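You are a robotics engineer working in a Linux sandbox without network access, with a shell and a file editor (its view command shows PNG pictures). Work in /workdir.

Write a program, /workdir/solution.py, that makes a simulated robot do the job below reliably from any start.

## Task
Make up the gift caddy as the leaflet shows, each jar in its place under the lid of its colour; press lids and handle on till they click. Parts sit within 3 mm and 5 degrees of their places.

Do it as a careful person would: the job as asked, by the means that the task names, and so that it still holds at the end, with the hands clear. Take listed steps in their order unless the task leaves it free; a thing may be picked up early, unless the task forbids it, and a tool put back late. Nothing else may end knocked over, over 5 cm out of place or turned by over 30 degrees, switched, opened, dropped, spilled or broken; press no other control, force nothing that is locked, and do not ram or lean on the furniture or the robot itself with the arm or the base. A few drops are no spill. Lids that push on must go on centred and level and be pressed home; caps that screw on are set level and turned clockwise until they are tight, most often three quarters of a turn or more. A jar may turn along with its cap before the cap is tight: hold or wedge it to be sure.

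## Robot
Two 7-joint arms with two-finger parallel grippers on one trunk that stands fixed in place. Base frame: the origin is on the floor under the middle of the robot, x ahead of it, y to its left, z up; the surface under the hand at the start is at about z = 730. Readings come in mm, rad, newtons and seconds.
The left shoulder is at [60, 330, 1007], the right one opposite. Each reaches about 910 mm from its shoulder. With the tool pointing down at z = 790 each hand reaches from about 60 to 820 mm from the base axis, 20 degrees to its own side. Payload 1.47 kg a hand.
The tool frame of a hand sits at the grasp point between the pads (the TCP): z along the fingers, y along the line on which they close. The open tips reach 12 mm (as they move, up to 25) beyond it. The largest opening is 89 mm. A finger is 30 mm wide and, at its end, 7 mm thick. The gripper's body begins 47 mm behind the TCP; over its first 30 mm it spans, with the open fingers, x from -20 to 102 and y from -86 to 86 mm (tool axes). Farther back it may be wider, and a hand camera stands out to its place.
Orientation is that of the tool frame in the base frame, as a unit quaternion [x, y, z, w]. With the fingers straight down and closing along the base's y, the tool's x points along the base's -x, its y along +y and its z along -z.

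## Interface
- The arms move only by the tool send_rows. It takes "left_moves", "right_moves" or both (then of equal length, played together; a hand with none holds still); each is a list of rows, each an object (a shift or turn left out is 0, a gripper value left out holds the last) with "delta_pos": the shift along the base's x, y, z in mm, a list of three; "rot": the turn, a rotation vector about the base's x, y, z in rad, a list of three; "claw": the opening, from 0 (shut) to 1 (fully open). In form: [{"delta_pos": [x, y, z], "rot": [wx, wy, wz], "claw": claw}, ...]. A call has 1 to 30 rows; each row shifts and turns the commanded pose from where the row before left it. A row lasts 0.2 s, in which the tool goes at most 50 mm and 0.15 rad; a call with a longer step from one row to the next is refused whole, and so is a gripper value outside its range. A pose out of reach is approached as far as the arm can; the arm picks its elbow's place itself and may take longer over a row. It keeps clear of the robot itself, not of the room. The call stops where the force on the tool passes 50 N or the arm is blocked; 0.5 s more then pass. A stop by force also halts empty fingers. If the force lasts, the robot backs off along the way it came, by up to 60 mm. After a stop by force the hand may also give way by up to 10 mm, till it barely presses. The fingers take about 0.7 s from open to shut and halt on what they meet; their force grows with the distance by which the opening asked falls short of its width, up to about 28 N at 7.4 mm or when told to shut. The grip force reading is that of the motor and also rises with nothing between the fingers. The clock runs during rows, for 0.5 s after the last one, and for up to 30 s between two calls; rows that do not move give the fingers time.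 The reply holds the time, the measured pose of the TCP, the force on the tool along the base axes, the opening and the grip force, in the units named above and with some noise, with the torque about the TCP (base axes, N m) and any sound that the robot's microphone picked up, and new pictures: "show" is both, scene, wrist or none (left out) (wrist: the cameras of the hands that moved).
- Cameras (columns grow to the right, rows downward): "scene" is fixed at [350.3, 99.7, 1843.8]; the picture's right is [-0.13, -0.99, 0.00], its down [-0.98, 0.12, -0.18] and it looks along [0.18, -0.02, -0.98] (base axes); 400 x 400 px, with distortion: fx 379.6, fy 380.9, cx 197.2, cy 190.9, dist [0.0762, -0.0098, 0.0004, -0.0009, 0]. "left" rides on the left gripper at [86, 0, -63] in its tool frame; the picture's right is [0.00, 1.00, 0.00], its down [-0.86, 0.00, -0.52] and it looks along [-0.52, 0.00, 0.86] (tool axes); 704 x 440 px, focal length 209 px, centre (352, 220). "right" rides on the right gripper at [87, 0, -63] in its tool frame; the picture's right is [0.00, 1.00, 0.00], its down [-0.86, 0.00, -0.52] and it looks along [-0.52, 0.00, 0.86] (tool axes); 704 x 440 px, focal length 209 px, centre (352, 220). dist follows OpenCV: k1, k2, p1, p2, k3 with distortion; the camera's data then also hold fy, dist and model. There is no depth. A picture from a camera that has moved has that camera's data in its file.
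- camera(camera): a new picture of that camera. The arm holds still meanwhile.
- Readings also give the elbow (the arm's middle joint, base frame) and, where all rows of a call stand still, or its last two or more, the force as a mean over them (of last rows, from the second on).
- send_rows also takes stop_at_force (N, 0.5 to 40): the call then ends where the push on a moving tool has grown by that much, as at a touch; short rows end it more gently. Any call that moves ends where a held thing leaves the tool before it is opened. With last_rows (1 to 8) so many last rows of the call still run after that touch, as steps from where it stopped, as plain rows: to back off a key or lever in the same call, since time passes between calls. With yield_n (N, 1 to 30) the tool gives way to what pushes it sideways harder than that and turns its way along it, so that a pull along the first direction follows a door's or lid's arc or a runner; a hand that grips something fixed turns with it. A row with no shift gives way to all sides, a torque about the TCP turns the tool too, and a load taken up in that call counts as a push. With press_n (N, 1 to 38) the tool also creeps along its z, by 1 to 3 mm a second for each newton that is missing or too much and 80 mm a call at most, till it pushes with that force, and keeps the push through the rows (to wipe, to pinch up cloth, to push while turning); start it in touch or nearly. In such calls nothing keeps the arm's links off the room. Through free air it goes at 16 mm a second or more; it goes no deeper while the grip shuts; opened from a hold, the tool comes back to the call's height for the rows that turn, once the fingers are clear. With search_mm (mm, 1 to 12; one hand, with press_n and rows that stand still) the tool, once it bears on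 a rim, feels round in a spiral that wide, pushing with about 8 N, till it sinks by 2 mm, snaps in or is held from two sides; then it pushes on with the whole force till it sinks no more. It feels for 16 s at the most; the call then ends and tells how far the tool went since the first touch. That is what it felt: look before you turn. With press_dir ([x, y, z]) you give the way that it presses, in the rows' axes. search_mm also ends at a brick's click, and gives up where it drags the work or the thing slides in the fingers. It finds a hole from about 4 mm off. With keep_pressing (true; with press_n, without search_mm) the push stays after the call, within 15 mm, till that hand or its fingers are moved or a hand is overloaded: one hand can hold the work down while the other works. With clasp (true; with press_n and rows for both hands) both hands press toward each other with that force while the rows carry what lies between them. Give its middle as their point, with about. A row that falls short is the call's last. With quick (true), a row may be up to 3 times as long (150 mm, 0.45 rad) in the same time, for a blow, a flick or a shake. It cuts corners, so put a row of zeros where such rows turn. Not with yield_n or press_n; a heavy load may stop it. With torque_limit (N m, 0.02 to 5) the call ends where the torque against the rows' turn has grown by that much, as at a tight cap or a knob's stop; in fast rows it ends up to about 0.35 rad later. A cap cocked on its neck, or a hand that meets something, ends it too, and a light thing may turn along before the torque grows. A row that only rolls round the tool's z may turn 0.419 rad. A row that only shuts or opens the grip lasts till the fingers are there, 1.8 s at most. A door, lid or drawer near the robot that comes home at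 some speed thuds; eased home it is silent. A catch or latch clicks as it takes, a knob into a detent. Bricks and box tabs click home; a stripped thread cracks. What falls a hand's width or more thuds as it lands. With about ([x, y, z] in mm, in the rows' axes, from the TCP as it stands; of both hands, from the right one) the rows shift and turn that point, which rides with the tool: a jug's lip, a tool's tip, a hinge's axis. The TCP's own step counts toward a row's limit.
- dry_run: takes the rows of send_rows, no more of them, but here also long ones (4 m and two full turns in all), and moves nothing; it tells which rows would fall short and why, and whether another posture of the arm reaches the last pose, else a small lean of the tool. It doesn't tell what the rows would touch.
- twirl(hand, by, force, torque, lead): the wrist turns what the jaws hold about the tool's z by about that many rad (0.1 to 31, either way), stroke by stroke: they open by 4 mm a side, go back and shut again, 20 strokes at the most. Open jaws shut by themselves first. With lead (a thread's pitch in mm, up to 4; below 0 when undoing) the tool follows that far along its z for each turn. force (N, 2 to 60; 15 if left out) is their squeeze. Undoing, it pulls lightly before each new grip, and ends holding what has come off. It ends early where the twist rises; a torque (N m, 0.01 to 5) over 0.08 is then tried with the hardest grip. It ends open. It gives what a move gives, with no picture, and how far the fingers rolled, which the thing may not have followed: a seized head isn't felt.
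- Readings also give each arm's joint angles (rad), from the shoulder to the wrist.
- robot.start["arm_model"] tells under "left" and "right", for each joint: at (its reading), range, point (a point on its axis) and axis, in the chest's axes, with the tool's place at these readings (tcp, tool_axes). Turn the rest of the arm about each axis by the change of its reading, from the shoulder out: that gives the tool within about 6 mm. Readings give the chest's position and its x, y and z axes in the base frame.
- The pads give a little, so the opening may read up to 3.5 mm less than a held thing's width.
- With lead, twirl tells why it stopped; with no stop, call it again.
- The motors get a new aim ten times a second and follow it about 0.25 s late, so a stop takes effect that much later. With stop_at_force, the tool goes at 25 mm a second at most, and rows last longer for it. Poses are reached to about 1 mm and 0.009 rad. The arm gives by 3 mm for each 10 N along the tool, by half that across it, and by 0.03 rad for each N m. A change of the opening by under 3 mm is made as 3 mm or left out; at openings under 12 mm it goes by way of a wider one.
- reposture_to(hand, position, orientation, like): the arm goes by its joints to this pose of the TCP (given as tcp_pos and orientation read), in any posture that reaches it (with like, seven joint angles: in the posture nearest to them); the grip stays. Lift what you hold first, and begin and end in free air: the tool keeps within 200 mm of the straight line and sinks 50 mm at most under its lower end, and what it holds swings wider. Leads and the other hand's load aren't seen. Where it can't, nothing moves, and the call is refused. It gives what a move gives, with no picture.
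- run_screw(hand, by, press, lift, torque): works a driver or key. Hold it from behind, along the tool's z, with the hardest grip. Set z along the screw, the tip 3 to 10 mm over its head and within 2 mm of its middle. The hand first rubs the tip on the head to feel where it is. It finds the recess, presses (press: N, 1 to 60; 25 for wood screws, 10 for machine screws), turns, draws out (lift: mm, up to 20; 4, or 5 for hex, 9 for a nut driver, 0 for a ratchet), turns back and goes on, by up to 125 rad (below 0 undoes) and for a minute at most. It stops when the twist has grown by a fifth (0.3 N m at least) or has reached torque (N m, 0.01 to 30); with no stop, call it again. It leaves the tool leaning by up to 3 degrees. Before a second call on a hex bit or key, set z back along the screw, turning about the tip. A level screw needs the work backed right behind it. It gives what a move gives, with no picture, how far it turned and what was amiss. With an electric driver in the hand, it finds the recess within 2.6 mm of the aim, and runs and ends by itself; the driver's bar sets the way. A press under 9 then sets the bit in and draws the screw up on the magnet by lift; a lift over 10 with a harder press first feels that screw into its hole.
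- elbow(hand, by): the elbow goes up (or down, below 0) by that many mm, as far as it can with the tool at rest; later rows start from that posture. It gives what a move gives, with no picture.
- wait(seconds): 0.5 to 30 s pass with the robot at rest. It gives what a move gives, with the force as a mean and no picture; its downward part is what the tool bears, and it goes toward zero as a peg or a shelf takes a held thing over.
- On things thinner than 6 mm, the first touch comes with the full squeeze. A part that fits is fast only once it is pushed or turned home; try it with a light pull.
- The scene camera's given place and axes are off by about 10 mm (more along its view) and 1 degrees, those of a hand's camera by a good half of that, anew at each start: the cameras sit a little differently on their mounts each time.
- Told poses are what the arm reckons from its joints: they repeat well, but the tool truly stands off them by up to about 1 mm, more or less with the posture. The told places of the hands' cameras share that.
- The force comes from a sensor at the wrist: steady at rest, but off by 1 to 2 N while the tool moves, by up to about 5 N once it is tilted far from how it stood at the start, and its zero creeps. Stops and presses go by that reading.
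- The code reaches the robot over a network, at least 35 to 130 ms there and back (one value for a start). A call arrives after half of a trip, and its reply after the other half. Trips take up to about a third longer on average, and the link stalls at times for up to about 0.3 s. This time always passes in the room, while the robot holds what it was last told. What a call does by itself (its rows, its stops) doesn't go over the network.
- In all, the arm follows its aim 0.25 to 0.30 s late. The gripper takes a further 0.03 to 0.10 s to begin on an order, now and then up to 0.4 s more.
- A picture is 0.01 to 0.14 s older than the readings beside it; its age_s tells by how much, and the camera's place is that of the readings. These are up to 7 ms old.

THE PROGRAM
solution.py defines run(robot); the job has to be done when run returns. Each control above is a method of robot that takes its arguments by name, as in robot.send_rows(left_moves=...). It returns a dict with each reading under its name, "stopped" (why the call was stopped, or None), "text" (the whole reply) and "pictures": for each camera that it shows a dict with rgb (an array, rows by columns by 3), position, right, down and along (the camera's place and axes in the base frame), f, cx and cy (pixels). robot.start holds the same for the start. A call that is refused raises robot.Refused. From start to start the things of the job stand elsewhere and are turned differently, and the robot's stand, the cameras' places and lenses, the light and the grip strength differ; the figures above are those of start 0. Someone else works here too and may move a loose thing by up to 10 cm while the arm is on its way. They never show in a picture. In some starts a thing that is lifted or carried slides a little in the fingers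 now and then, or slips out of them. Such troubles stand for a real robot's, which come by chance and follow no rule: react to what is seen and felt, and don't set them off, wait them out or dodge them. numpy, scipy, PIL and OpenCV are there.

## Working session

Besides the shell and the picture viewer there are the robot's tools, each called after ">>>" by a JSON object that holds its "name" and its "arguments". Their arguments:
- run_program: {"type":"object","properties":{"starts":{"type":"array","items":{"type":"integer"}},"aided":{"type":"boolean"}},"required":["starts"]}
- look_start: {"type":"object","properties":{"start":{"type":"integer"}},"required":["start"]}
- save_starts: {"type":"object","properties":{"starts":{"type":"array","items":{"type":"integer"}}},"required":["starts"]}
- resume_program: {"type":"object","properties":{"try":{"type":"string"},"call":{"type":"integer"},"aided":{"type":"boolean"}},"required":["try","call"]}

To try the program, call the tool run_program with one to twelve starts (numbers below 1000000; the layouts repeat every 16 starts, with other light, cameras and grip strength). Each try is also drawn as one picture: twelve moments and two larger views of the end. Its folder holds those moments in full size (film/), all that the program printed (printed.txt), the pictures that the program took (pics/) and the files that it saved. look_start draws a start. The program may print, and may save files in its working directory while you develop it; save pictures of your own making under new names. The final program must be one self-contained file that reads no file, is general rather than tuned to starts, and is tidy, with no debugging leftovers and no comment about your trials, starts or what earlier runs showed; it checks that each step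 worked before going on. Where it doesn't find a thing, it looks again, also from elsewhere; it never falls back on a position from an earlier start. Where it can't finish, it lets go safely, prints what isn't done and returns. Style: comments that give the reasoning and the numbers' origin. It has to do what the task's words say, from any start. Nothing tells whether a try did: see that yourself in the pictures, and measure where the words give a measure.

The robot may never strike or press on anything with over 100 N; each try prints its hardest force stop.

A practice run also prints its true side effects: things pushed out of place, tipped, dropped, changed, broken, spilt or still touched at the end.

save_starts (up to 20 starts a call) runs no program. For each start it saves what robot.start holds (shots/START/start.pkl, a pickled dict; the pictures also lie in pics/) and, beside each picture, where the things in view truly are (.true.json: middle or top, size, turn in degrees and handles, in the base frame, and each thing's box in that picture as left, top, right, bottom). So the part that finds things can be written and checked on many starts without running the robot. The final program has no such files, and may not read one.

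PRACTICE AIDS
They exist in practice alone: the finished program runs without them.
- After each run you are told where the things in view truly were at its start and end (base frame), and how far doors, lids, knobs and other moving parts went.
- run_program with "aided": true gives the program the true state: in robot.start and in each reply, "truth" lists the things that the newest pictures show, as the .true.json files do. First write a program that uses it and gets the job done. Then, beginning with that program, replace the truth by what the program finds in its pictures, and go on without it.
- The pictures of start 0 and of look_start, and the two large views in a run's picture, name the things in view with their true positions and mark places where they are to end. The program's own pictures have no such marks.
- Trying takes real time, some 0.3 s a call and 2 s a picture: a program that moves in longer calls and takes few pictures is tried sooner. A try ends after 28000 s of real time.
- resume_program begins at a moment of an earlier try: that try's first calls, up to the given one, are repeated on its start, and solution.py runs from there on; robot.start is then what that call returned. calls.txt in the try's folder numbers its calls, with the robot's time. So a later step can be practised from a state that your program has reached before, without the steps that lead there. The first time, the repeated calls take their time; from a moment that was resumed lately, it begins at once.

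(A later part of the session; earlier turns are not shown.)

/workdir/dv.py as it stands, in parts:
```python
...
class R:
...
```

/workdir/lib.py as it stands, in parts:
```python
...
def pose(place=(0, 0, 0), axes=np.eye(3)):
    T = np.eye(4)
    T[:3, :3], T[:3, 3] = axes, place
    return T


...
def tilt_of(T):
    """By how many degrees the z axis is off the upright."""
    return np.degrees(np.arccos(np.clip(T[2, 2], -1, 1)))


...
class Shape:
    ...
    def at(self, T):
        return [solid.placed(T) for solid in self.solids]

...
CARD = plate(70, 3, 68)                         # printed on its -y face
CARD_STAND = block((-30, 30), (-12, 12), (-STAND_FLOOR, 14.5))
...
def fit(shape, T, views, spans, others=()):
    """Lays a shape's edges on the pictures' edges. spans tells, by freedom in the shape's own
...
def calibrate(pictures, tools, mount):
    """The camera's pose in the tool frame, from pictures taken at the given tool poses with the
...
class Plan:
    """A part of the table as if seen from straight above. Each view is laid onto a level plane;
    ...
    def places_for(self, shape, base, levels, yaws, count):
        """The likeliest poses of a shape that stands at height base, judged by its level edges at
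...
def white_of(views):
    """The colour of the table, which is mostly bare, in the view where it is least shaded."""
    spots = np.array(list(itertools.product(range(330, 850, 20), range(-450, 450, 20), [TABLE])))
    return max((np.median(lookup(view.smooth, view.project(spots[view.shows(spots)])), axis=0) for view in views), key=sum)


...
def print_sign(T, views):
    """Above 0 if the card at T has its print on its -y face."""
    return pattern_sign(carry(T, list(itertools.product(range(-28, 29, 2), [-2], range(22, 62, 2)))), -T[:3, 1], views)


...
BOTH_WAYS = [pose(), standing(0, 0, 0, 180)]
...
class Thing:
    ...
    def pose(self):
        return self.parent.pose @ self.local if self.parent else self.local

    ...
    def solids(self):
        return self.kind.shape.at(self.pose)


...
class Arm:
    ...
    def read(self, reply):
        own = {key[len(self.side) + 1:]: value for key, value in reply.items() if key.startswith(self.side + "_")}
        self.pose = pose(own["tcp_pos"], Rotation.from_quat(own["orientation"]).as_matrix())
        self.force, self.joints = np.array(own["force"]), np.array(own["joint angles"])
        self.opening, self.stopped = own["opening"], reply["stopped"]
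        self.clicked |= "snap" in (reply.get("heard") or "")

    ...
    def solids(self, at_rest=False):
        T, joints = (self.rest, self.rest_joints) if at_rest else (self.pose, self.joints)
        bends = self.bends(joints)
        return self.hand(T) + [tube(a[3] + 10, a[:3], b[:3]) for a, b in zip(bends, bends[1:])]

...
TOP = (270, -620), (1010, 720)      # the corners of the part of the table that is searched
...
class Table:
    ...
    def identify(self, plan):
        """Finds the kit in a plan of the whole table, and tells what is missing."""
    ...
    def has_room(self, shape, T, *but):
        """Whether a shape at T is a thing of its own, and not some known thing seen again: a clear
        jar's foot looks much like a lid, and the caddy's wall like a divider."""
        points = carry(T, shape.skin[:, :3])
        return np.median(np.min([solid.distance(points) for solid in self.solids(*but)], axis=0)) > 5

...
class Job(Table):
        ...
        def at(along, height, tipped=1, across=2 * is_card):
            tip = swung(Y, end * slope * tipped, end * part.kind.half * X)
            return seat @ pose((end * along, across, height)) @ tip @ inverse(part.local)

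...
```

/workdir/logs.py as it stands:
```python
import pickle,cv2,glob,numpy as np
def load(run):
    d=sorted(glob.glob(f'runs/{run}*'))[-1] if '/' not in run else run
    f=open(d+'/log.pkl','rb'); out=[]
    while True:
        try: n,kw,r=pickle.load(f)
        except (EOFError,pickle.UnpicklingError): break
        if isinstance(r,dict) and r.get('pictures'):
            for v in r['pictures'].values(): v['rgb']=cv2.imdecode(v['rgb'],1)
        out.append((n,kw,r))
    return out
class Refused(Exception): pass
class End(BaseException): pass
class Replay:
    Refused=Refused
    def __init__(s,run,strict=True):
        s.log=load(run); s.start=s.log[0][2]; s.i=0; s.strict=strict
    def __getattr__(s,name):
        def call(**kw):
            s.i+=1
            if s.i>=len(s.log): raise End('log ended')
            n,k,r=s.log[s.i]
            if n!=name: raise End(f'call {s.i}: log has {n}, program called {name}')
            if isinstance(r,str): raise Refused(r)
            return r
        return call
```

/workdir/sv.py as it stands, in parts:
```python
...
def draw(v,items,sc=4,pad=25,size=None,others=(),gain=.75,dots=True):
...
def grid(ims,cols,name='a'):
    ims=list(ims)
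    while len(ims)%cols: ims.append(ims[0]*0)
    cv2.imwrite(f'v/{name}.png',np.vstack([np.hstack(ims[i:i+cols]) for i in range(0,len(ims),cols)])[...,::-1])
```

```bash
cd /workdir && python ev.py 022; cut -c1-170 runs/022_start20/dbg.txt | head -30; echo; sed -n '/^10[0-9]/,$p' runs/022_start25/dbg.txt | cut -c1-170 | head -60
```

```text
022_start16 15 bluj[1.  1.8 0. ] blul[1.  1.8 0. ] 
022_start17 15  
022_start20 15 lond[-134.    2.   -2.] shod[-214.  -34.   -2.] shod[-174.  -34.   -2.] redj[-13. 145.  -6.] yelj[-110.  196.   -6.] ...
022_start25 15 yelj[-54.6 356.9  -6. ] grej[-179.1  204.    -6. ] pinj[-159.4  206.8   -6. ] bluj[-201.6  154.7   -6. ] oraj[-36.2 266.1  -6. ] ...
022_start28 15  
022_start29 15 pinj[7.2 6.1 0. ] pinl[7.2 6.1 0. ] 
022_start30 15  
022_start32 15  
 33    64 caddy [ 723.9   27.8  730. ] -0.2 0.74
 33    64 dividers [ 550.    30.1  734. ] -89.9 0.76
 33    64 card [ 808.1  274.8  734. ] 89.7 0.42
 33    64 handle [ 659.7 -340.1  734. ] 0.0 0.78
 33    64 [('red', 747, 245), ('yellow', 649, 224), ('green', 694, 360), ('pink', 420, 126), ('blue', 603, 332), ('orange', 457, 234)]
 33    64 [('red', 429, 14), ('yellow', 760, -206), ('green', 516, -142), ('pink', 340, -134), ('blue', 672, -172), ('orange', 659, -262)]
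 63   138 caddy [ 724.    27.8  730. ] -0.3 0.75
 63   138 dividers [ 550.1   30.1  734. ] -90.0 0.77
 63   138 card [ 808.2  274.9  734. ] 89.5 0.44
 63   138 handle [ 659.8 -340.   734. ] 0.0 0.75
 63   138 [('red', 747, 246), ('yellow', 649, 224), ('green', 694, 360), ('pink', 420, 126), ('blue', 603, 332), ('orange', 457, 234)]
 63   138 [('red', 429, 14), ('yellow', 760, -206), ('green', 517, -142), ('pink', 340, -134), ('blue', 672, -172), ('orange', 659, -262)]
 64   138 cpu 44

101   224   gripped 54.0 [-0.5 -0.   0.4] [-0.5  0.2 -0.1]
103   229   in hand 1 0.48 0.48  [ 4.2 -1.1 -5.1]  ERR [ 0.2  0.5 -0.3]
103   229   fit caddy: 0.80 [-1.  -0.1  0. ] [ 0.  0.  0.]  ERR [-0.5  0.   0. ]
105   235   lowered [-0.  -0.1  0.5] [-0.4 -0.4  2.9] False
108   238   fit caddy: 0.78 [ 0.6  0.5  0. ] [ 0.  0. -0.]  ERR [ 0.   0.5  0. ]
108   238   fit red jar: 0.58 [-0.9 -0.1  0. ] [ 0.  0.  0.]  ERR [ 0.4  1.   0. ]
108   238 yellow jar: left cost 18.7 tilt 22 x -2 yaw -15 -> -45 [-0.4  0.6  0.1  1.6  0.3  0.6 -0.9]
113   246   fit yellow jar: 0.48 [-0.1  0.9  0. ] [ 0.  0.  0.]  ERR [-0.1  1.2  0. ]
115   250   no grip 0.0 None [-0.4 -0.1  0.6]
117   253 TROUBLE the fingers missed the yellow jar
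117   253 yellow jar: left cost 18.7 tilt 22 x -2 yaw -15 -> -45 [-0.4  0.6  0.1  1.6  0.3  0.6 -0.9]
121   258   fit yellow jar: 0.07 [ 5.   6.2  0. ] [ 0.  0.  0.]  ERR [-47.1   4.4   0. ]
121   258 TROUBLE the yellow jar has been moved
121   258 find again yellow jar
128   269   candidate yellow jar [ 762.1  537.3  730. ] [ 0.  0.  1.] 0.54  ERR [ 0.1  0.3  0. ]
128   269   scores [np.float64(1.0), np.float64(1.0), np.float64(0.99), np.float64(0.99), np.float64(0.99), np.float64(0.98)]
128   269   candidate yellow jar [ 763.1  537.   816. ] [-0.  0. -1.] 0.77  ERR [  0.8   0.6  16. ]
128   269   candidate yellow jar [ 761.6  538.3  728.9] [ 0. -0.  1.] 0.59  ERR [ 0.4  0.8 -1.2]
128   269   candidate yellow jar [ 761.9  538.3  728.5] [ 0. -0.  1.] 0.59  ERR [ 0.6  0.8 -1.5]
128   269   candidate yellow jar [ 763.   537.1  815.9] [-0.  0. -1.] 0.77  ERR [  0.9   0.6  15.9]
128   269   candidate yellow jar [ 762.3  538.   728.5] [ 0. -0.  1.] 0.58  ERR [ 0.7  0.8 -1.5]
128   269   candidate yellow jar [ 761.8  538.1  728.5] [ 0. -0.  1.] 0.58  ERR [ 0.6  0.8 -1.5]
128   269   candidate yellow jar [ 762.3  538.4  728.7] [ 0. -0.  1.] 0.59  ERR [ 0.6  0.9 -1.3]
128   269   candidate yellow jar [ 763.1  536.9  816.1] [-0.  0. -1.] 0.77  ERR [  0.8   0.6  16.1]
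128   269   candidate yellow jar [ 763.1  537.1  816. ] [-0.  0. -1.] 0.77  ERR [  0.8   0.6  16. ]
128   269   candidate yellow jar [ 762.5  538.   728.5] [ 0. -0.  1.] 0.58  ERR [ 0.8  0.8 -1.5]
128   269   candidate yellow jar [ 763.1  537.1  815.9] [-0.  0. -1.] 0.77  ERR [  0.9   0.6  15.9]
128   269   candidate yellow jar [ 763.1  537.2  815.9] [-0.  0. -1.] 0.76  ERR [  0.9   0.6  15.9]
128   269   merits [np.float64(0.44), np.float64(0.44), np.float64(0.45), np.float64(0.46), np.float64(0.46), np.float64(0.47), 0.54, np.float64(0.59), np.float64(0.6), n
128   269 green jar: left cost 19.9 tilt 38 x -8 yaw 0 -> 0 [-0.3  1.   0.1  1.1  0.3  0.4 -0.5]
133   284   fit green jar: 0.59 [-0.5  0.3  0. ] [ 0.  0.  0.]  ERR [ 0.1  0.3  0. ]
135   288   gripped 52.8 [-0.  -0.  -0.1] [-0.1  0.1  0.1]
137   295   lowered [ 1.1 -0.7  0.1] [-0.9  0.1  3.3] False
140   299   fit green jar: 0.59 [ 0.6  0.5  0. ] [ 0.  0.  0.]  ERR [ 0.6  0.9  0. ]
140   299 TROUBLE no hand can set the yellow jar upright
144   304 cpu 35
```

```bash
cd /workdir && grep -n -A22 'pink lid: ' runs/022_start29/dbg.txt | cut -c1-150 | head -40; grep -B1 -A9 'pink jar: [lr]' runs/022_start29/dbg.txt | cut -c1-150; sed -n '/handle: [lr]/,$p' runs/022_start28/dbg.txt | sed 's/np.float64//g' | cut -c1-150 | head -40
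```

```text
153:259   506 pink lid: left cost 7.5 tilt 0 x 0 yaw -45 -> -45 [ 0.9  0.4  0.   2.1 -0.   0.7  0.1]
154:262   513   fit pink lid: 0.70 [ 0.6  0.4  0. ] [ 0.  0.  0.]  ERR [ 1.1  0.3  0. ]
155-264   517   gripped 57.7 [-0.4 -0.   0.1] [ 0.1  0.1 -0.1]
156-266   523   in hand 1 0.91 0.9  [ 0.8 -0.8  1.8]  ERR [ 0.4  0.5 -0.2]
157-266   523   fit caddy: 0.85 [ 0.8  0.1  0. ] [ 0.   0.   0.1]  ERR [ 1.  1.  0.]
158-266   523   fit pink jar: 0.67 [-0.6  0.1  0. ] [ 0.  0.  0.]  ERR [ 0.9  1.4  0. ]
159-268   529   lowered [-0.1 -0.1  1.3] [ 0.2  0.1  0.5] True
160-269   530    press [ 0.3  0.3  3.4] [ 0.1 -0.2  0. ] False
161-270   531    press [-0.3  0.2  8.3] [ 0.3 -0.2 -0.1] False
162-271   532    press [ 0.6 -0.6 10.6] [ 0.4 -0.1 -0.2] False
163-272   533    press [ 0.8 -0.2 15.3] [ 0.3  0.  -0.2] False
164-273   534    press [  0.5   0.   18.4] [ 0.4  0.1 -0.5] False
165-274   534    press [ 0.6 -0.2 20. ] [ 0.2  0.1 -2.2] False
166-275   535    [heard] snap
167-275   535    press [  2.9   0.4  19.7] [ 0.   0.1 -5.8] True
168-279   540   fit caddy: 0.73 [-0.2 -0.   0. ] [ 0.  0.  0.]  ERR [ 0.8  1.   0. ]
169:279   540   fit pink lid: 0.63 [ 7.5  4.6  0. ] [ 0.  0. -0.]  ERR [ 0.3  1.8  0. ]
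170-279   540   miss [-7.6 -4.5  0. ] True  ERR [-7.3 -2.7  0. ]
171-282   545   fit caddy: 0.81 [-0.1 -0.   0. ] [ 0.  0.  0.]  ERR [ 0.6  0.9  0. ]
172:282   545   fit pink lid: 0.70 [ 0.6  0.1  0. ] [ 0.  0.  0.]  ERR [ 0.7  0.9  0. ]
173-282   545   miss [-8.2 -4.6  0. ] True  ERR [-7.5 -3.7  0. ]
174-285   550   fit caddy: 0.74 [-0.1  0.1  0. ] [ 0.  0. -0.]  ERR [ 0.6  1.1  0. ]
175:285   550   fit pink lid: 0.65 [-0.1  0.2  0. ] [ 0.  0.  0.]  ERR [ 0.6  1.2  0. ]
176-285   550   miss [-8.1 -4.8  0. ] True  ERR [-7.5 -3.6  0. ]
177-288   554   fit caddy: 0.80 [ 0.2 -0.2  0. ] [ 0.   0.   0.1]  ERR [ 0.7  0.9  0. ]
178:288   554   fit pink lid: 0.69 [-0.2  0.1  0. ] [ 0.  0.  0.]  ERR [ 0.5  1.1  0. ]
179-288   554   miss [-7.9 -4.9  0. ] True  ERR [-7.4 -3.8  0. ]
180-288   554 blue lid: right cost 11.9 tilt 8 x 0 yaw -60 -> 30 [-0.   0.5  0.   1.9  0.1  0.9  0.9]
181-288   554 blue lid: left cost 9.1 tilt 0 x 0 yaw -45 -> -45 [ 0.6  0.5  0.   1.8 -0.   0.8 -0.2]
182-293   568   fit blue lid: 0.80 [-0.4  1.1  0. ] [ 0.  0.  0.]  ERR [-0.4  0.   0. ]
183-295   572   gripped 57.7 [-0.2 -0.  -0.3] [-0.2 -0.2  0.2]
184-297   581   lowered [ 0.7  0.3 -0.3] [-1.6 -0.5  3.1] False
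185-300   585   fit blue lid: 0.85 [ 0.2 -0.   0. ] [ 0.  0. -0.]  ERR [-0.2 -0.7  0. ]
186-300   585 blue lid: left cost 9.1 tilt 0 x 0 yaw -45 -> -45 [ 0.6  0.5  0.   1.8 -0.   0.8 -0.2]
187-304   594   fit blue lid: 0.87 [ 0.8  1.6  0. ] [ 0.  0.  0.]  ERR [ 0.6  0.8  0. ]
188-306   599   gripped 57.7 [-0.3 -0.   0.3] [-0.2  0.   0.3]
189-308   604   in hand 1 0.92 0.9  [ 0.9 -0.9  1.7]  ERR [ 0.8  1.4 -0.1]
190-308   604   fit caddy: 0.85 [ 0.1  0.2  0. ] [ 0.   0.  -0.1]  ERR [ 0.9  1.1  0. ]
191-308   604   fit blue jar: 0.71 [-0.2  0.4  0. ] [ 0.  0.  0.]  ERR [ 1.   1.2  0. ]
192-310   610   lowered [ 0.5 -0.1  1.6] [-0.6 -0.1  0.6] True
138   290   fit green jar: 0.80 [-0.2 -0.   0. ] [ 0.  0. -0.]  ERR [ 0.6  1.7  0. ]
138   290 pink jar: left cost 13.2 tilt 0 x 0 yaw 0 -> 0 [-0.3  0.1  0.   2.3 -0.   0.7 -0.3]
143   299   fit pink jar: 0.65 [ 0.9  0.7  0. ] [ 0.  0.  0.]  ERR [ 0.5  1.7  0. ]
145   303   gripped 54.0 [ 0.2 -0.   0.2] [-0.4 -0.1  0.1]
147   308   in hand 1 0.63 0.63  [-0.6 -0.   0. ]  ERR [ 1.1  1.7  0.2]
147   308   fit caddy: 0.90 [ 1.1  0.9  0. ] [ 0.  0. -0.]  ERR [ 0.8  1.5  0. ]
149   314   lowered [-0.1 -0.3  0.1] [-0.7  0.2  3.3] False
152   317   fit caddy: 0.78 [ 0.1 -0.2  0. ] [ 0.   0.   0.1]  ERR [ 0.9  1.3  0. ]
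152   317   fit pink jar: 0.69 [ 0.6  0.3  0. ] [ 0.  0.  0.]  ERR [ 1.3  1.6  0. ]
152   317 blue jar: left cost 14.6 tilt 0 x 0 yaw 0 -> -45 [-0.   0.6  0.   1.6 -0.   0.9 -0. ]
157   326   fit blue jar: 0.74 [ 1.1  0.1  0. ] [ 0.  0.  0.]  ERR [ 0.2  1.   0. ]
 33    64 handle: right cost 34.5 tilt 45 x -38 yaw 0 -> 86 [-1.4  0.6  1.4  2.3 -1.8  0.5  1.4]
 33    64 long divider: left cost 19.5 tilt 24 x -4 yaw -90 -> -96 [ 0.2  0.5  0.1  1.9  0.5  0.7 -1.7]
 36    87   fit long divider: 0.84 [ 0.8 -0.5  0. ] [ 0.   0.  -0.2]  ERR [ 0.2  0.2  0. ]
 38    90   gripped 4.1 [ 0.3  0.  -0. ] [-0.1  0.2  0. ]
 43   102   in hand 2 0.73 0.73  [ 0.1  0.9  0.7]  ERR [-0.5 -0.1 -0. ]
 43   102   held  ERR [-0.4  0.8  0.7]
 43   102   fit caddy: 0.82 [ 0.8 -0.2  0. ] [ 0.   0.   0.1]  ERR [ 0.2  0.6  0. ]
 45   107   entered True [  2.4   0.4  38.4] [-0.3  0.3  0. ]
 46   108   flush [-1.8 -0.1 38.9] [-0.5 -1.8  0.5] False
 47   111   level [-1.2 -0.2 32.8] [-0.1  0.4 -0.1] False
 48   114   lowered [ 0.8 -0.3  0.8] [-2.1  1.5  4. ] False
 52   119   fit caddy: 0.79 [ 0.2  2.   0. ] [ 0.   0.   0.1]  ERR [-0.6  0.6  0. ]
 52   119   fit long divider: 0.79 [ 0.6 -0.1  0.3] [-0.1  0.1 -0. ]  ERR [-0.1  1.1  0.3]
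 52   119 first short divider: left cost 15.2 tilt 0 x -26 yaw -90 -> -6 [ 0.4  0.4  0.   1.9  0.   0.8 -1.1]
 56   128   fit first short divider: 0.90 [ 0.6 -0.5  0. ] [ 0.  0.  0.]  ERR [-0.  -0.1  0. ]
 58   131   gripped 4.1 [ 0.3  0.  -0.3] [-0.2 -0.1 -0.3]
 63   143   in hand 2 0.67 0.67  [-1.5  0.2  0.1]  ERR [-0.2 -0.2  0.4]
 63   143   held  ERR [-1.8 -0.   0.5]
 63   143   fit caddy: 0.68 [ 0.  -0.6  0. ] [ 0.   0.  -0.4]  ERR [-0.6 -0.   0. ]
 65   148   entered True [  2.5   0.1  38.5] [ 0.4 -0.2  0. ]
 66   149   flush [-2.5 -0.3 38.1] [ 2.2  0.2  0.3] False
 67   153   level [-0.1  0.1 33.6] [ 0.3 -0.1 -0.2] False
 68   156   lowered [ 0.1  0.4 -0. ] [ 0.9  0.   2. ] False
 72   160   fit caddy: 0.56 [-0.6  0.   0. ] [ 0.   0.   0.4]  ERR [-0.2 -0.   0. ]
 72   160   fit first short divider: 0.64 [-2.1  0.3  0.5] [ 0.3 -0.1 -0. ]  ERR [-3.   0.7  0.5]
 72   160 second short divider: left cost 16.0 tilt 12 x -27 yaw -90 -> -5 [ 0.3  0.3  0.1  2.2  0.3  0.6 -1.4]
 76   169   fit second short divider: 0.86 [ 0.5 -0.2  0. ] [ 0.  0.  0.]  ERR [-0.2  0.2  0. ]
 78   173   gripped 4.1 [ 0.5 -0.  -0.8] [-0.1  0.1  0. ]
 83   186   in hand 2 0.74 0.74  [-1.1  0.1  0.4]  ERR [-0.4 -0.   0.2]
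 83   186   held  ERR [-1.4  0.1  0.6]
 83   186   fit caddy: 0.78 [-0.5  0.2  0. ] [ 0.  0. -0.]  ERR [-0.7  0.2  0. ]
 85   191   entered True [ 2.2 -0.1 38.1] [ 0.3  0.4  0.3]
 86   192   flush [-1.5  0.2 39.2] [ 2.2  0.   0.3] False
 87   196   level [-0.3  0.1 33.4] [ 0.2  0.2  0.1] False
 88   199   lowered [-0.5 -0.2  0.3] [-1.7  0.5  3.3] False
 92   204   fit caddy: 0.76 [-1.4 -0.3  0. ] [ 0.   0.  -0.5]  ERR [-0.1 -0.   0. ]
 92   204   fit second short divider: 0.77 [-2.4  0.5 -0.2] [-0.2 -0.7 -0. ]  ERR [-3.4  0.3 -0.2]
 92   204 red jar: left cost 17.2 tilt 22 x -2 yaw 0 -> -15 [ 0.1  0.5 -0.   1.8 -0.   0.4  0.1]
 98   215   fit red jar: 0.47 [ 0.6  0.3  0. ] [ 0.  0.  0.]  ERR [-0.4  0.3  0. ]
100   219   gripped 53.3 [-0.1  0.  -0.4] [-0.3  0.3 -0.2]
```

View /workdir/runs/022_start28/film.png

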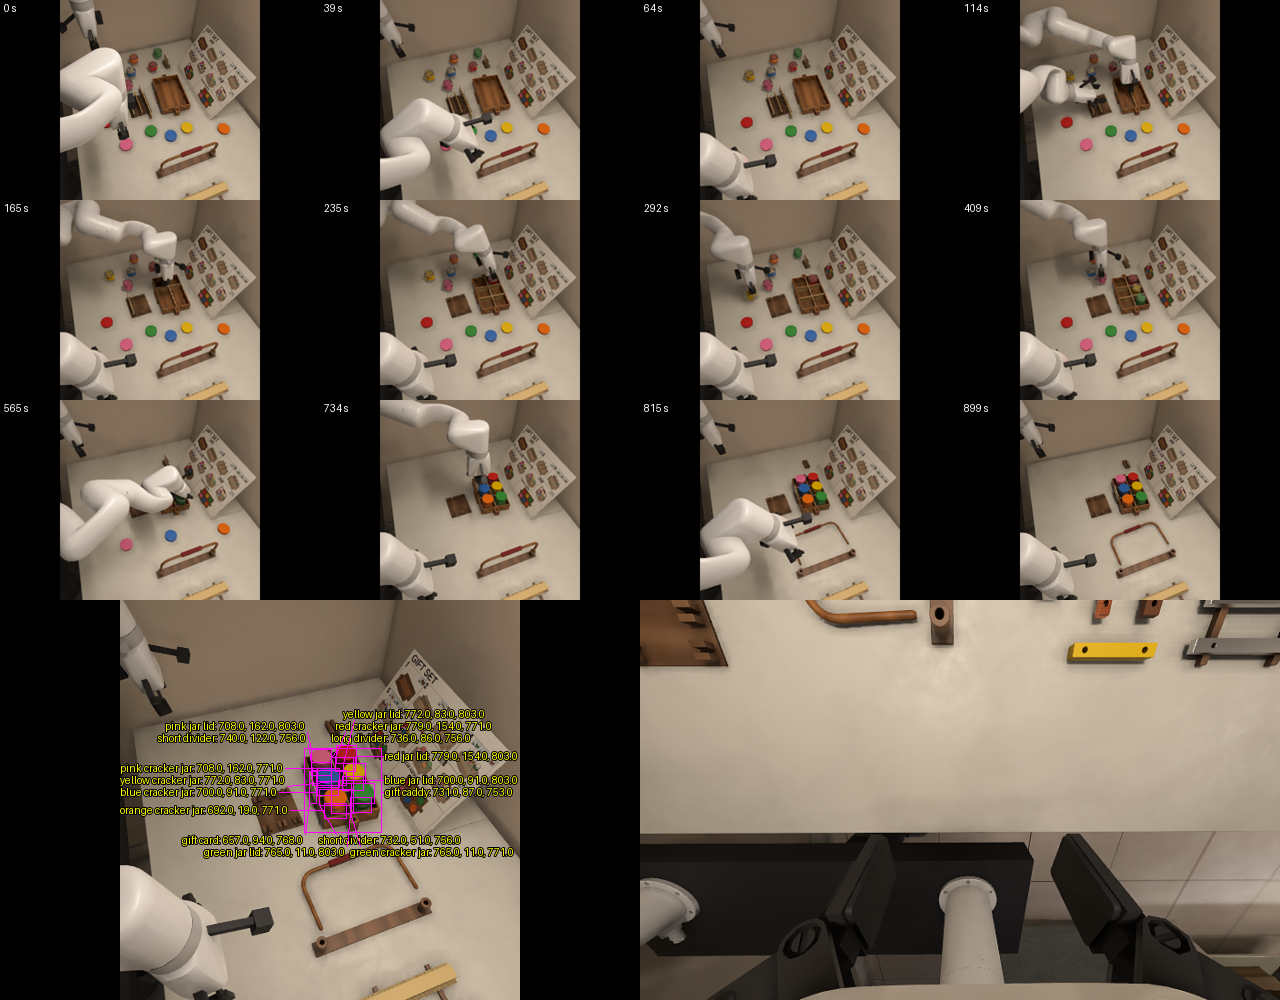

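```bash
cd /workdir && sed -n '/^39[0-9]/,$p' runs/022_start28/dbg.txt | sed 's/np.float64//g' | cut -c1-150 | head -30; python - <<'E'
import logs,numpy as np
np.set_printoptions(precision=1,suppress=True,linewidth=170)
L=logs.load('runs/022_start29')
for i in range(272,284):
    n,kw,r=L[i]; rows=kw.get('left_moves',[]); t=[x for x in (r.get('truth') or []) if 'pink' in x['name']] if r.get('pictures') else ''
    print(i,len(rows),np.sum([x.get('delta_pos',(0,0,0)) for x in rows],0),[x['claw'] for x in rows if 'claw' in x],np.array(r['left_tcp_pos']),np.array(r['left_force']),r['left_opening'],r['stopped'] and r['stopped'][:40],[x['centre'] for x in t])
E
```

```text
390   776   fit handle: 0.85 [-0.5  0.5  0. ] [ 0.  0. -0.]
392   780   gripped 16.1 [ 0.2  0.   0.1] [-0.2 -0.3 -0.1]
394   783    [stop] stopped in row 5 (right hand): the held thing left the tool; the commanded pose is now the measured one
394   783 TROUBLE the handle slipped out of the fingers
394   783 find again handle
398   793    [heard] thud
405   807   scores [(1.0), (0.51), (0.21), (0.18), (0.09), (0.0)]
405   807   merits []
419   837   candidate handle [ 916.6   72.9  734. ] [ 0.  0.  1.] 0.28
419   837   scores [(1.0), (0.49), (0.46), (0.4), (0.37), (0.36)]
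419   837   candidate handle [ 683.5 -481.1  868.1] [ 0.  -0.5 -0.9] 0.31
419   837   candidate handle [ 693.6 -491.8  863.2] [-0.1 -0.5 -0.9] 0.26
419   837   candidate handle [ 664.5 -506.3  872. ] [ 0.  -0.3 -0.9] 0.22
419   837   candidate handle [ 678.  -679.9  750.3] [-0.1  1.  -0. ] 0.24
419   837   candidate handle [ 674.8 -682.6  751. ] [ 0.   1.  -0.1] 0.24
419   837   merits []
435   880   scores [(1.0), (0.45), (0.16), (0.1), (0.09), (0.04)]
435   880   candidate handle [ 759.9  113.7  890.8] [-0.8 -0.5  0.1] 0.18
435   880   merits []
437   899 cpu 112
272 1 [-1.2  0.1 -3.5] [] [714.3 235.  820.6] [ 1.1  0.2 15.1] 57.7 None []
273 1 [-1.1  0.1 -3.5] [] [714.4 235.1 820.3] [ 0.8  0.4 18.2] 57.7 None []
274 1 [-1.2  0.1 -3.5] [] [714.2 235.1 818.6] [ 0.9  0.2 19.8] 57.7 None []
275 1 [-1.   0.  -3.5] [] [714.  235.1 815. ] [ 3.2  0.8 19.5] 57.7 None []
276 4 [ 7.7 -1.2 25. ] [] [714.4 234.9 820.9] [ 0.1  0.6 -1. ] 57.7 None []
277 1 [0 0 0] [0.7657657657657658] [714.5 234.9 820.9] [ 0.3  0.7 -0.2] 68.5 None []
278 3 [ 0.1  0.1 45. ] [] [713.5 235.  865.9] [ 0.   0.4 -0.2] 68.5 None []
279 2 [0 0 0] [] [713.8 234.9 866.4] [-0.1  0.4  0. ] 68.5 None [[721.0, 238.0, 771.0], [721.0, 238.0, 803.0]]
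280 10 [  0.6   0.  -45.5] [] [715.1 235.  828.8] [0.3 0.3 1.1] 68.8 stopped in row 10 (left hand): the force []
281 2 [-0.7 -0.1 37.1] [] [713.5 234.5 865.3] [ 0.2  0.8 -0.5] 68.5 None []
282 2 [0 0 0] [] [713.6 234.4 865.6] [ 0.5  0.4 -0.1] 68.5 None [[721.0, 239.0, 771.0], [721.0, 239.0, 803.0]]
283 9 [  0.8   0.5 -44.7] [] [715.2 235.7 828.8] [0.  0.9 1. ] 68.8 stopped in row 9 (left hand): the force  []
```

```bash
cd /workdir && grep -h ' card \[' runs/0{18,19,20,21,22}*/dbg.txt | awk '{print $NF}' | sort -n | tr '\n' ' '; echo; for n in caddy dividers handle; do grep -h "[0-9] $n \[" runs/0{18,19,20,21,22}*/dbg.txt | awk '{print $NF}' | sort -n | head -5| tr '\n' ' '; echo; done
cat > t_id.py <<'E'
"""replay the survey of logged runs; cache mounts"""
from dv import *
import sys,os
def surveyed(run):
    d=sorted(glob.glob(f'runs/{run}*'))[-1]; L=logs.load(d); r=R(); r.start=L[0][2]; J=Job(r); V=[]
    f=d+'/state_00.pkl'; g=f'tmp/mounts_{run}.pkl'
    M=pickle.load(open(f,'rb'))['mounts'] if os.path.exists(f) else pickle.load(open(g,'rb')) if os.path.exists(g) else None
    for k,a in enumerate(J.arms):
        P,T=[],[]
        for i in range(1,34):
            x=L[i][2]
            if isinstance(x,dict) and list(x.get('pictures') or ())==[a.side]: a.read(x); P.append(x['pictures'][a.side]); T.append(a.pose)
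        a.mount=M[k] if M else calibrate(P,T,a.mount)[0]
        a.white=white_of(map(a.view,P,T)); V+=map(a.view,P,T)
    pickle.dump([a.mount for a in J.arms],open(g,'wb'))
    return J,V,L
if __name__=='__main__':
  _s=lib.search
  def s(plan,shape,base,levels,yaws,count,*a):
    F=_s(plan,shape,base,levels,yaws,count,*a); out.append('/'.join(f'{x:.2f}'[1:] for _,x in (F[:3] if len(yaws)>1 else F[4:9]))); return F
  lib.search=s; lib.dbg=lambda *a,**k:None
  for run in sys.argv[1:]:
    J,V,L=surveyed(run); out=[]; m=J.identify(Plan(V,*TOP)); print(run,*out,J.card.pose[:2,3],m,flush=True)
E
python t_id.py 022_start20 022_start16 022_start17 022_start25 > tmp/o1 2>&1 & python t_id.py 022_start28 022_start29 022_start30 022_start32 > tmp/o2 2>&1; wait; cat tmp/o1 tmp/o2
```

```text
] ] ] ] 0.42 0.44 0.46 0.51 0.53 0.53 0.54 0.55 0.55 0.55 0.56 0.56 0.57 0.57 0.57 0.58 0.58 0.58 0.58 0.58 0.59 0.59 0.59 0.59 0.59 0.59 0.6 0.61 0.62 0.62 0.63 0.63 0.64 0.64 0.65 0.65 0.66 0.66 
0.5 0.52 0.53 0.53 0.59 
0.5 0.52 0.55 0.59 0.6 
0.63 0.63 0.64 0.65 0.67 
022_start20 .74/.31/.29 .76/.44/.36 .42/.38/.32 .78/.42/.16 .58/.56/.31/.30/.29 .76/.70/.34/.32/.30 [808.1 274.8] ['card']
022_start16 .66/.32/.26 .76/.48/.22 .62/.44/.42 .76/.44/.20 .61/.58/.33/.31/.30 .72/.68/.40/.35/.35 [810.3 326.2] []
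022_start17 .67/.34/.29 .66/.34/.18 .58/.29/.29 .63/.35/.12 .48/.47/.25/.24/.22 .71/.70/.28/.26/.25 [809.6 325.9] []
022_start25 .74/.37/.25 .67/.35/.17 .55/.33/.31 .71/.40/.18 .56/.55/.30/.30/.27 .72/.62/.38/.34/.30 [808.4 426. ] []
022_start28 .74/.41/.24 .71/.37/.22 .51/.32/.32 .74/.18/.16 .56/.54/.30/.29/.28 .73/.70/.31/.30/.30 [807.7 325.3] []
022_start29 .70/.37/.22 .75/.38/.17 .59/.38/.36 .64/.39/.17 .61/.56/.36/.31/.30 .69/.65/.38/.35/.34 [809.8 376.9] []
022_start30 .67/.35/.35 .80/.45/.26 .56/.41/.40 .72/.40/.24 .58/.58/.36/.35/.31 .78/.77/.41/.40/.38 [807.7 325.8] []
022_start32 .79/.39/.35 .80/.50/.26 .62/.40/.39 .76/.38/.17 .60/.60/.31/.30/.30 .80/.77/.40/.39/.36 [810.5 326. ] []
```

```bash
cd /workdir && cat > t_tmp.py <<'E'
from t_id import *
lib.dbg=lambda *a,**k:None
ims=[]
for run in sys.argv[1:]:
    J,V,L=surveyed(run); plan=Plan(V,*TOP); J.identify(plan); J.fixtures=J.fixtures[:3]+J.fixtures[4:]
    S=J.solids(J.card); out=[]
    for T in plan.places_for(CARD+CARD_STAND,734,(68,14.5,-4),range(0,180,6),12):
        a=fit(CARD+CARD_STAND,T,V,dict(x=5,y=5,yaw=3))[1]
        T,b=fit(CARD+CARD_STAND,T,V,dict(x=5,y=5,yaw=3),S)
        C,c=fit(CARD,T,V,dict(x=3,y=3,roll=8),S+CARD_STAND.at(T))
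        d=fit(CARD_STAND,T,V,dict(x=3,y=3,yaw=2),S+CARD.at(C))[1]
        out.append((round(b,2),round(a,2),round(c,2),round(d,2),J.has_room(CARD,T,J.card),T[:2,3].round().tolist(),round(tilt_of(C)),round(max(print_sign(T,V),print_sign(T@BOTH_WAYS[1],V)),2)))
    print(run,*sorted(out)[::-1][:4],sep='\n   ')
    if run.endswith('20'): grid([draw(v,[(CARD+CARD_STAND,J.card.pose)],size=200) for v in V[:7]+V[7:10]],5)
E
python t_tmp.py 022_start20 022_start16 > tmp/o1 2>&1 & python t_tmp.py 022_start28 022_start30 > tmp/o2 2>&1; wait; cat tmp/o1 tmp/o2 | sed 's/np.float64//g; s/np\.//g'
```

```text
022_start20
   (0.47, 0.42, 0.63, 0.56, True_, [808.0, 275.0], 1, float32(0.09))
   (0.32, 0.38, 0.34, 0.48, False_, [591.0, 37.0], 1, float32(0.38))
   (0.31, 0.31, 0.38, 0.31, True_, [643.0, -534.0], 0, float32(0.25))
   (0.3, 0.32, 0.22, 0.46, True_, [740.0, -479.0], 0, float32(0.05))
022_start16
   (0.65, 0.62, 0.82, 0.63, True_, [810.0, 326.0], 1, float32(0.08))
   (0.42, 0.44, 0.46, 0.62, False_, [593.0, 68.0], 3, float32(0.27))
   (0.42, 0.42, 0.46, 0.63, False_, [593.0, 90.0], 4, float32(0.26))
   (0.39, 0.42, 0.44, 0.55, False_, [593.0, 48.0], 3, float32(0.27))
022_start28
   (0.51, 0.51, 0.6, 0.68, True_, [808.0, 325.0], 1, float32(0.09))
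   (0.31, 0.32, 0.41, 0.41, False_, [591.0, 110.0], 3, float32(0.33))
   (0.31, 0.31, 0.36, 0.38, False_, [591.0, 48.0], 4, float32(0.34))
   (0.31, 0.31, 0.26, 0.43, True_, [649.0, -534.0], 1, float32(0.3))
022_start30
   (0.6, 0.56, 0.73, 0.69, True_, [807.0, 326.0], 2, float32(0.12))
   (0.38, 0.39, 0.4, 0.48, False_, [591.0, 49.0], 3, float32(0.33))
   (0.38, 0.37, 0.38, 0.47, False_, [661.0, 135.0], 7, float32(0.39))
   (0.37, 0.4, 0.43, 0.49, False_, [592.0, 90.0], 4, float32(0.28))
```

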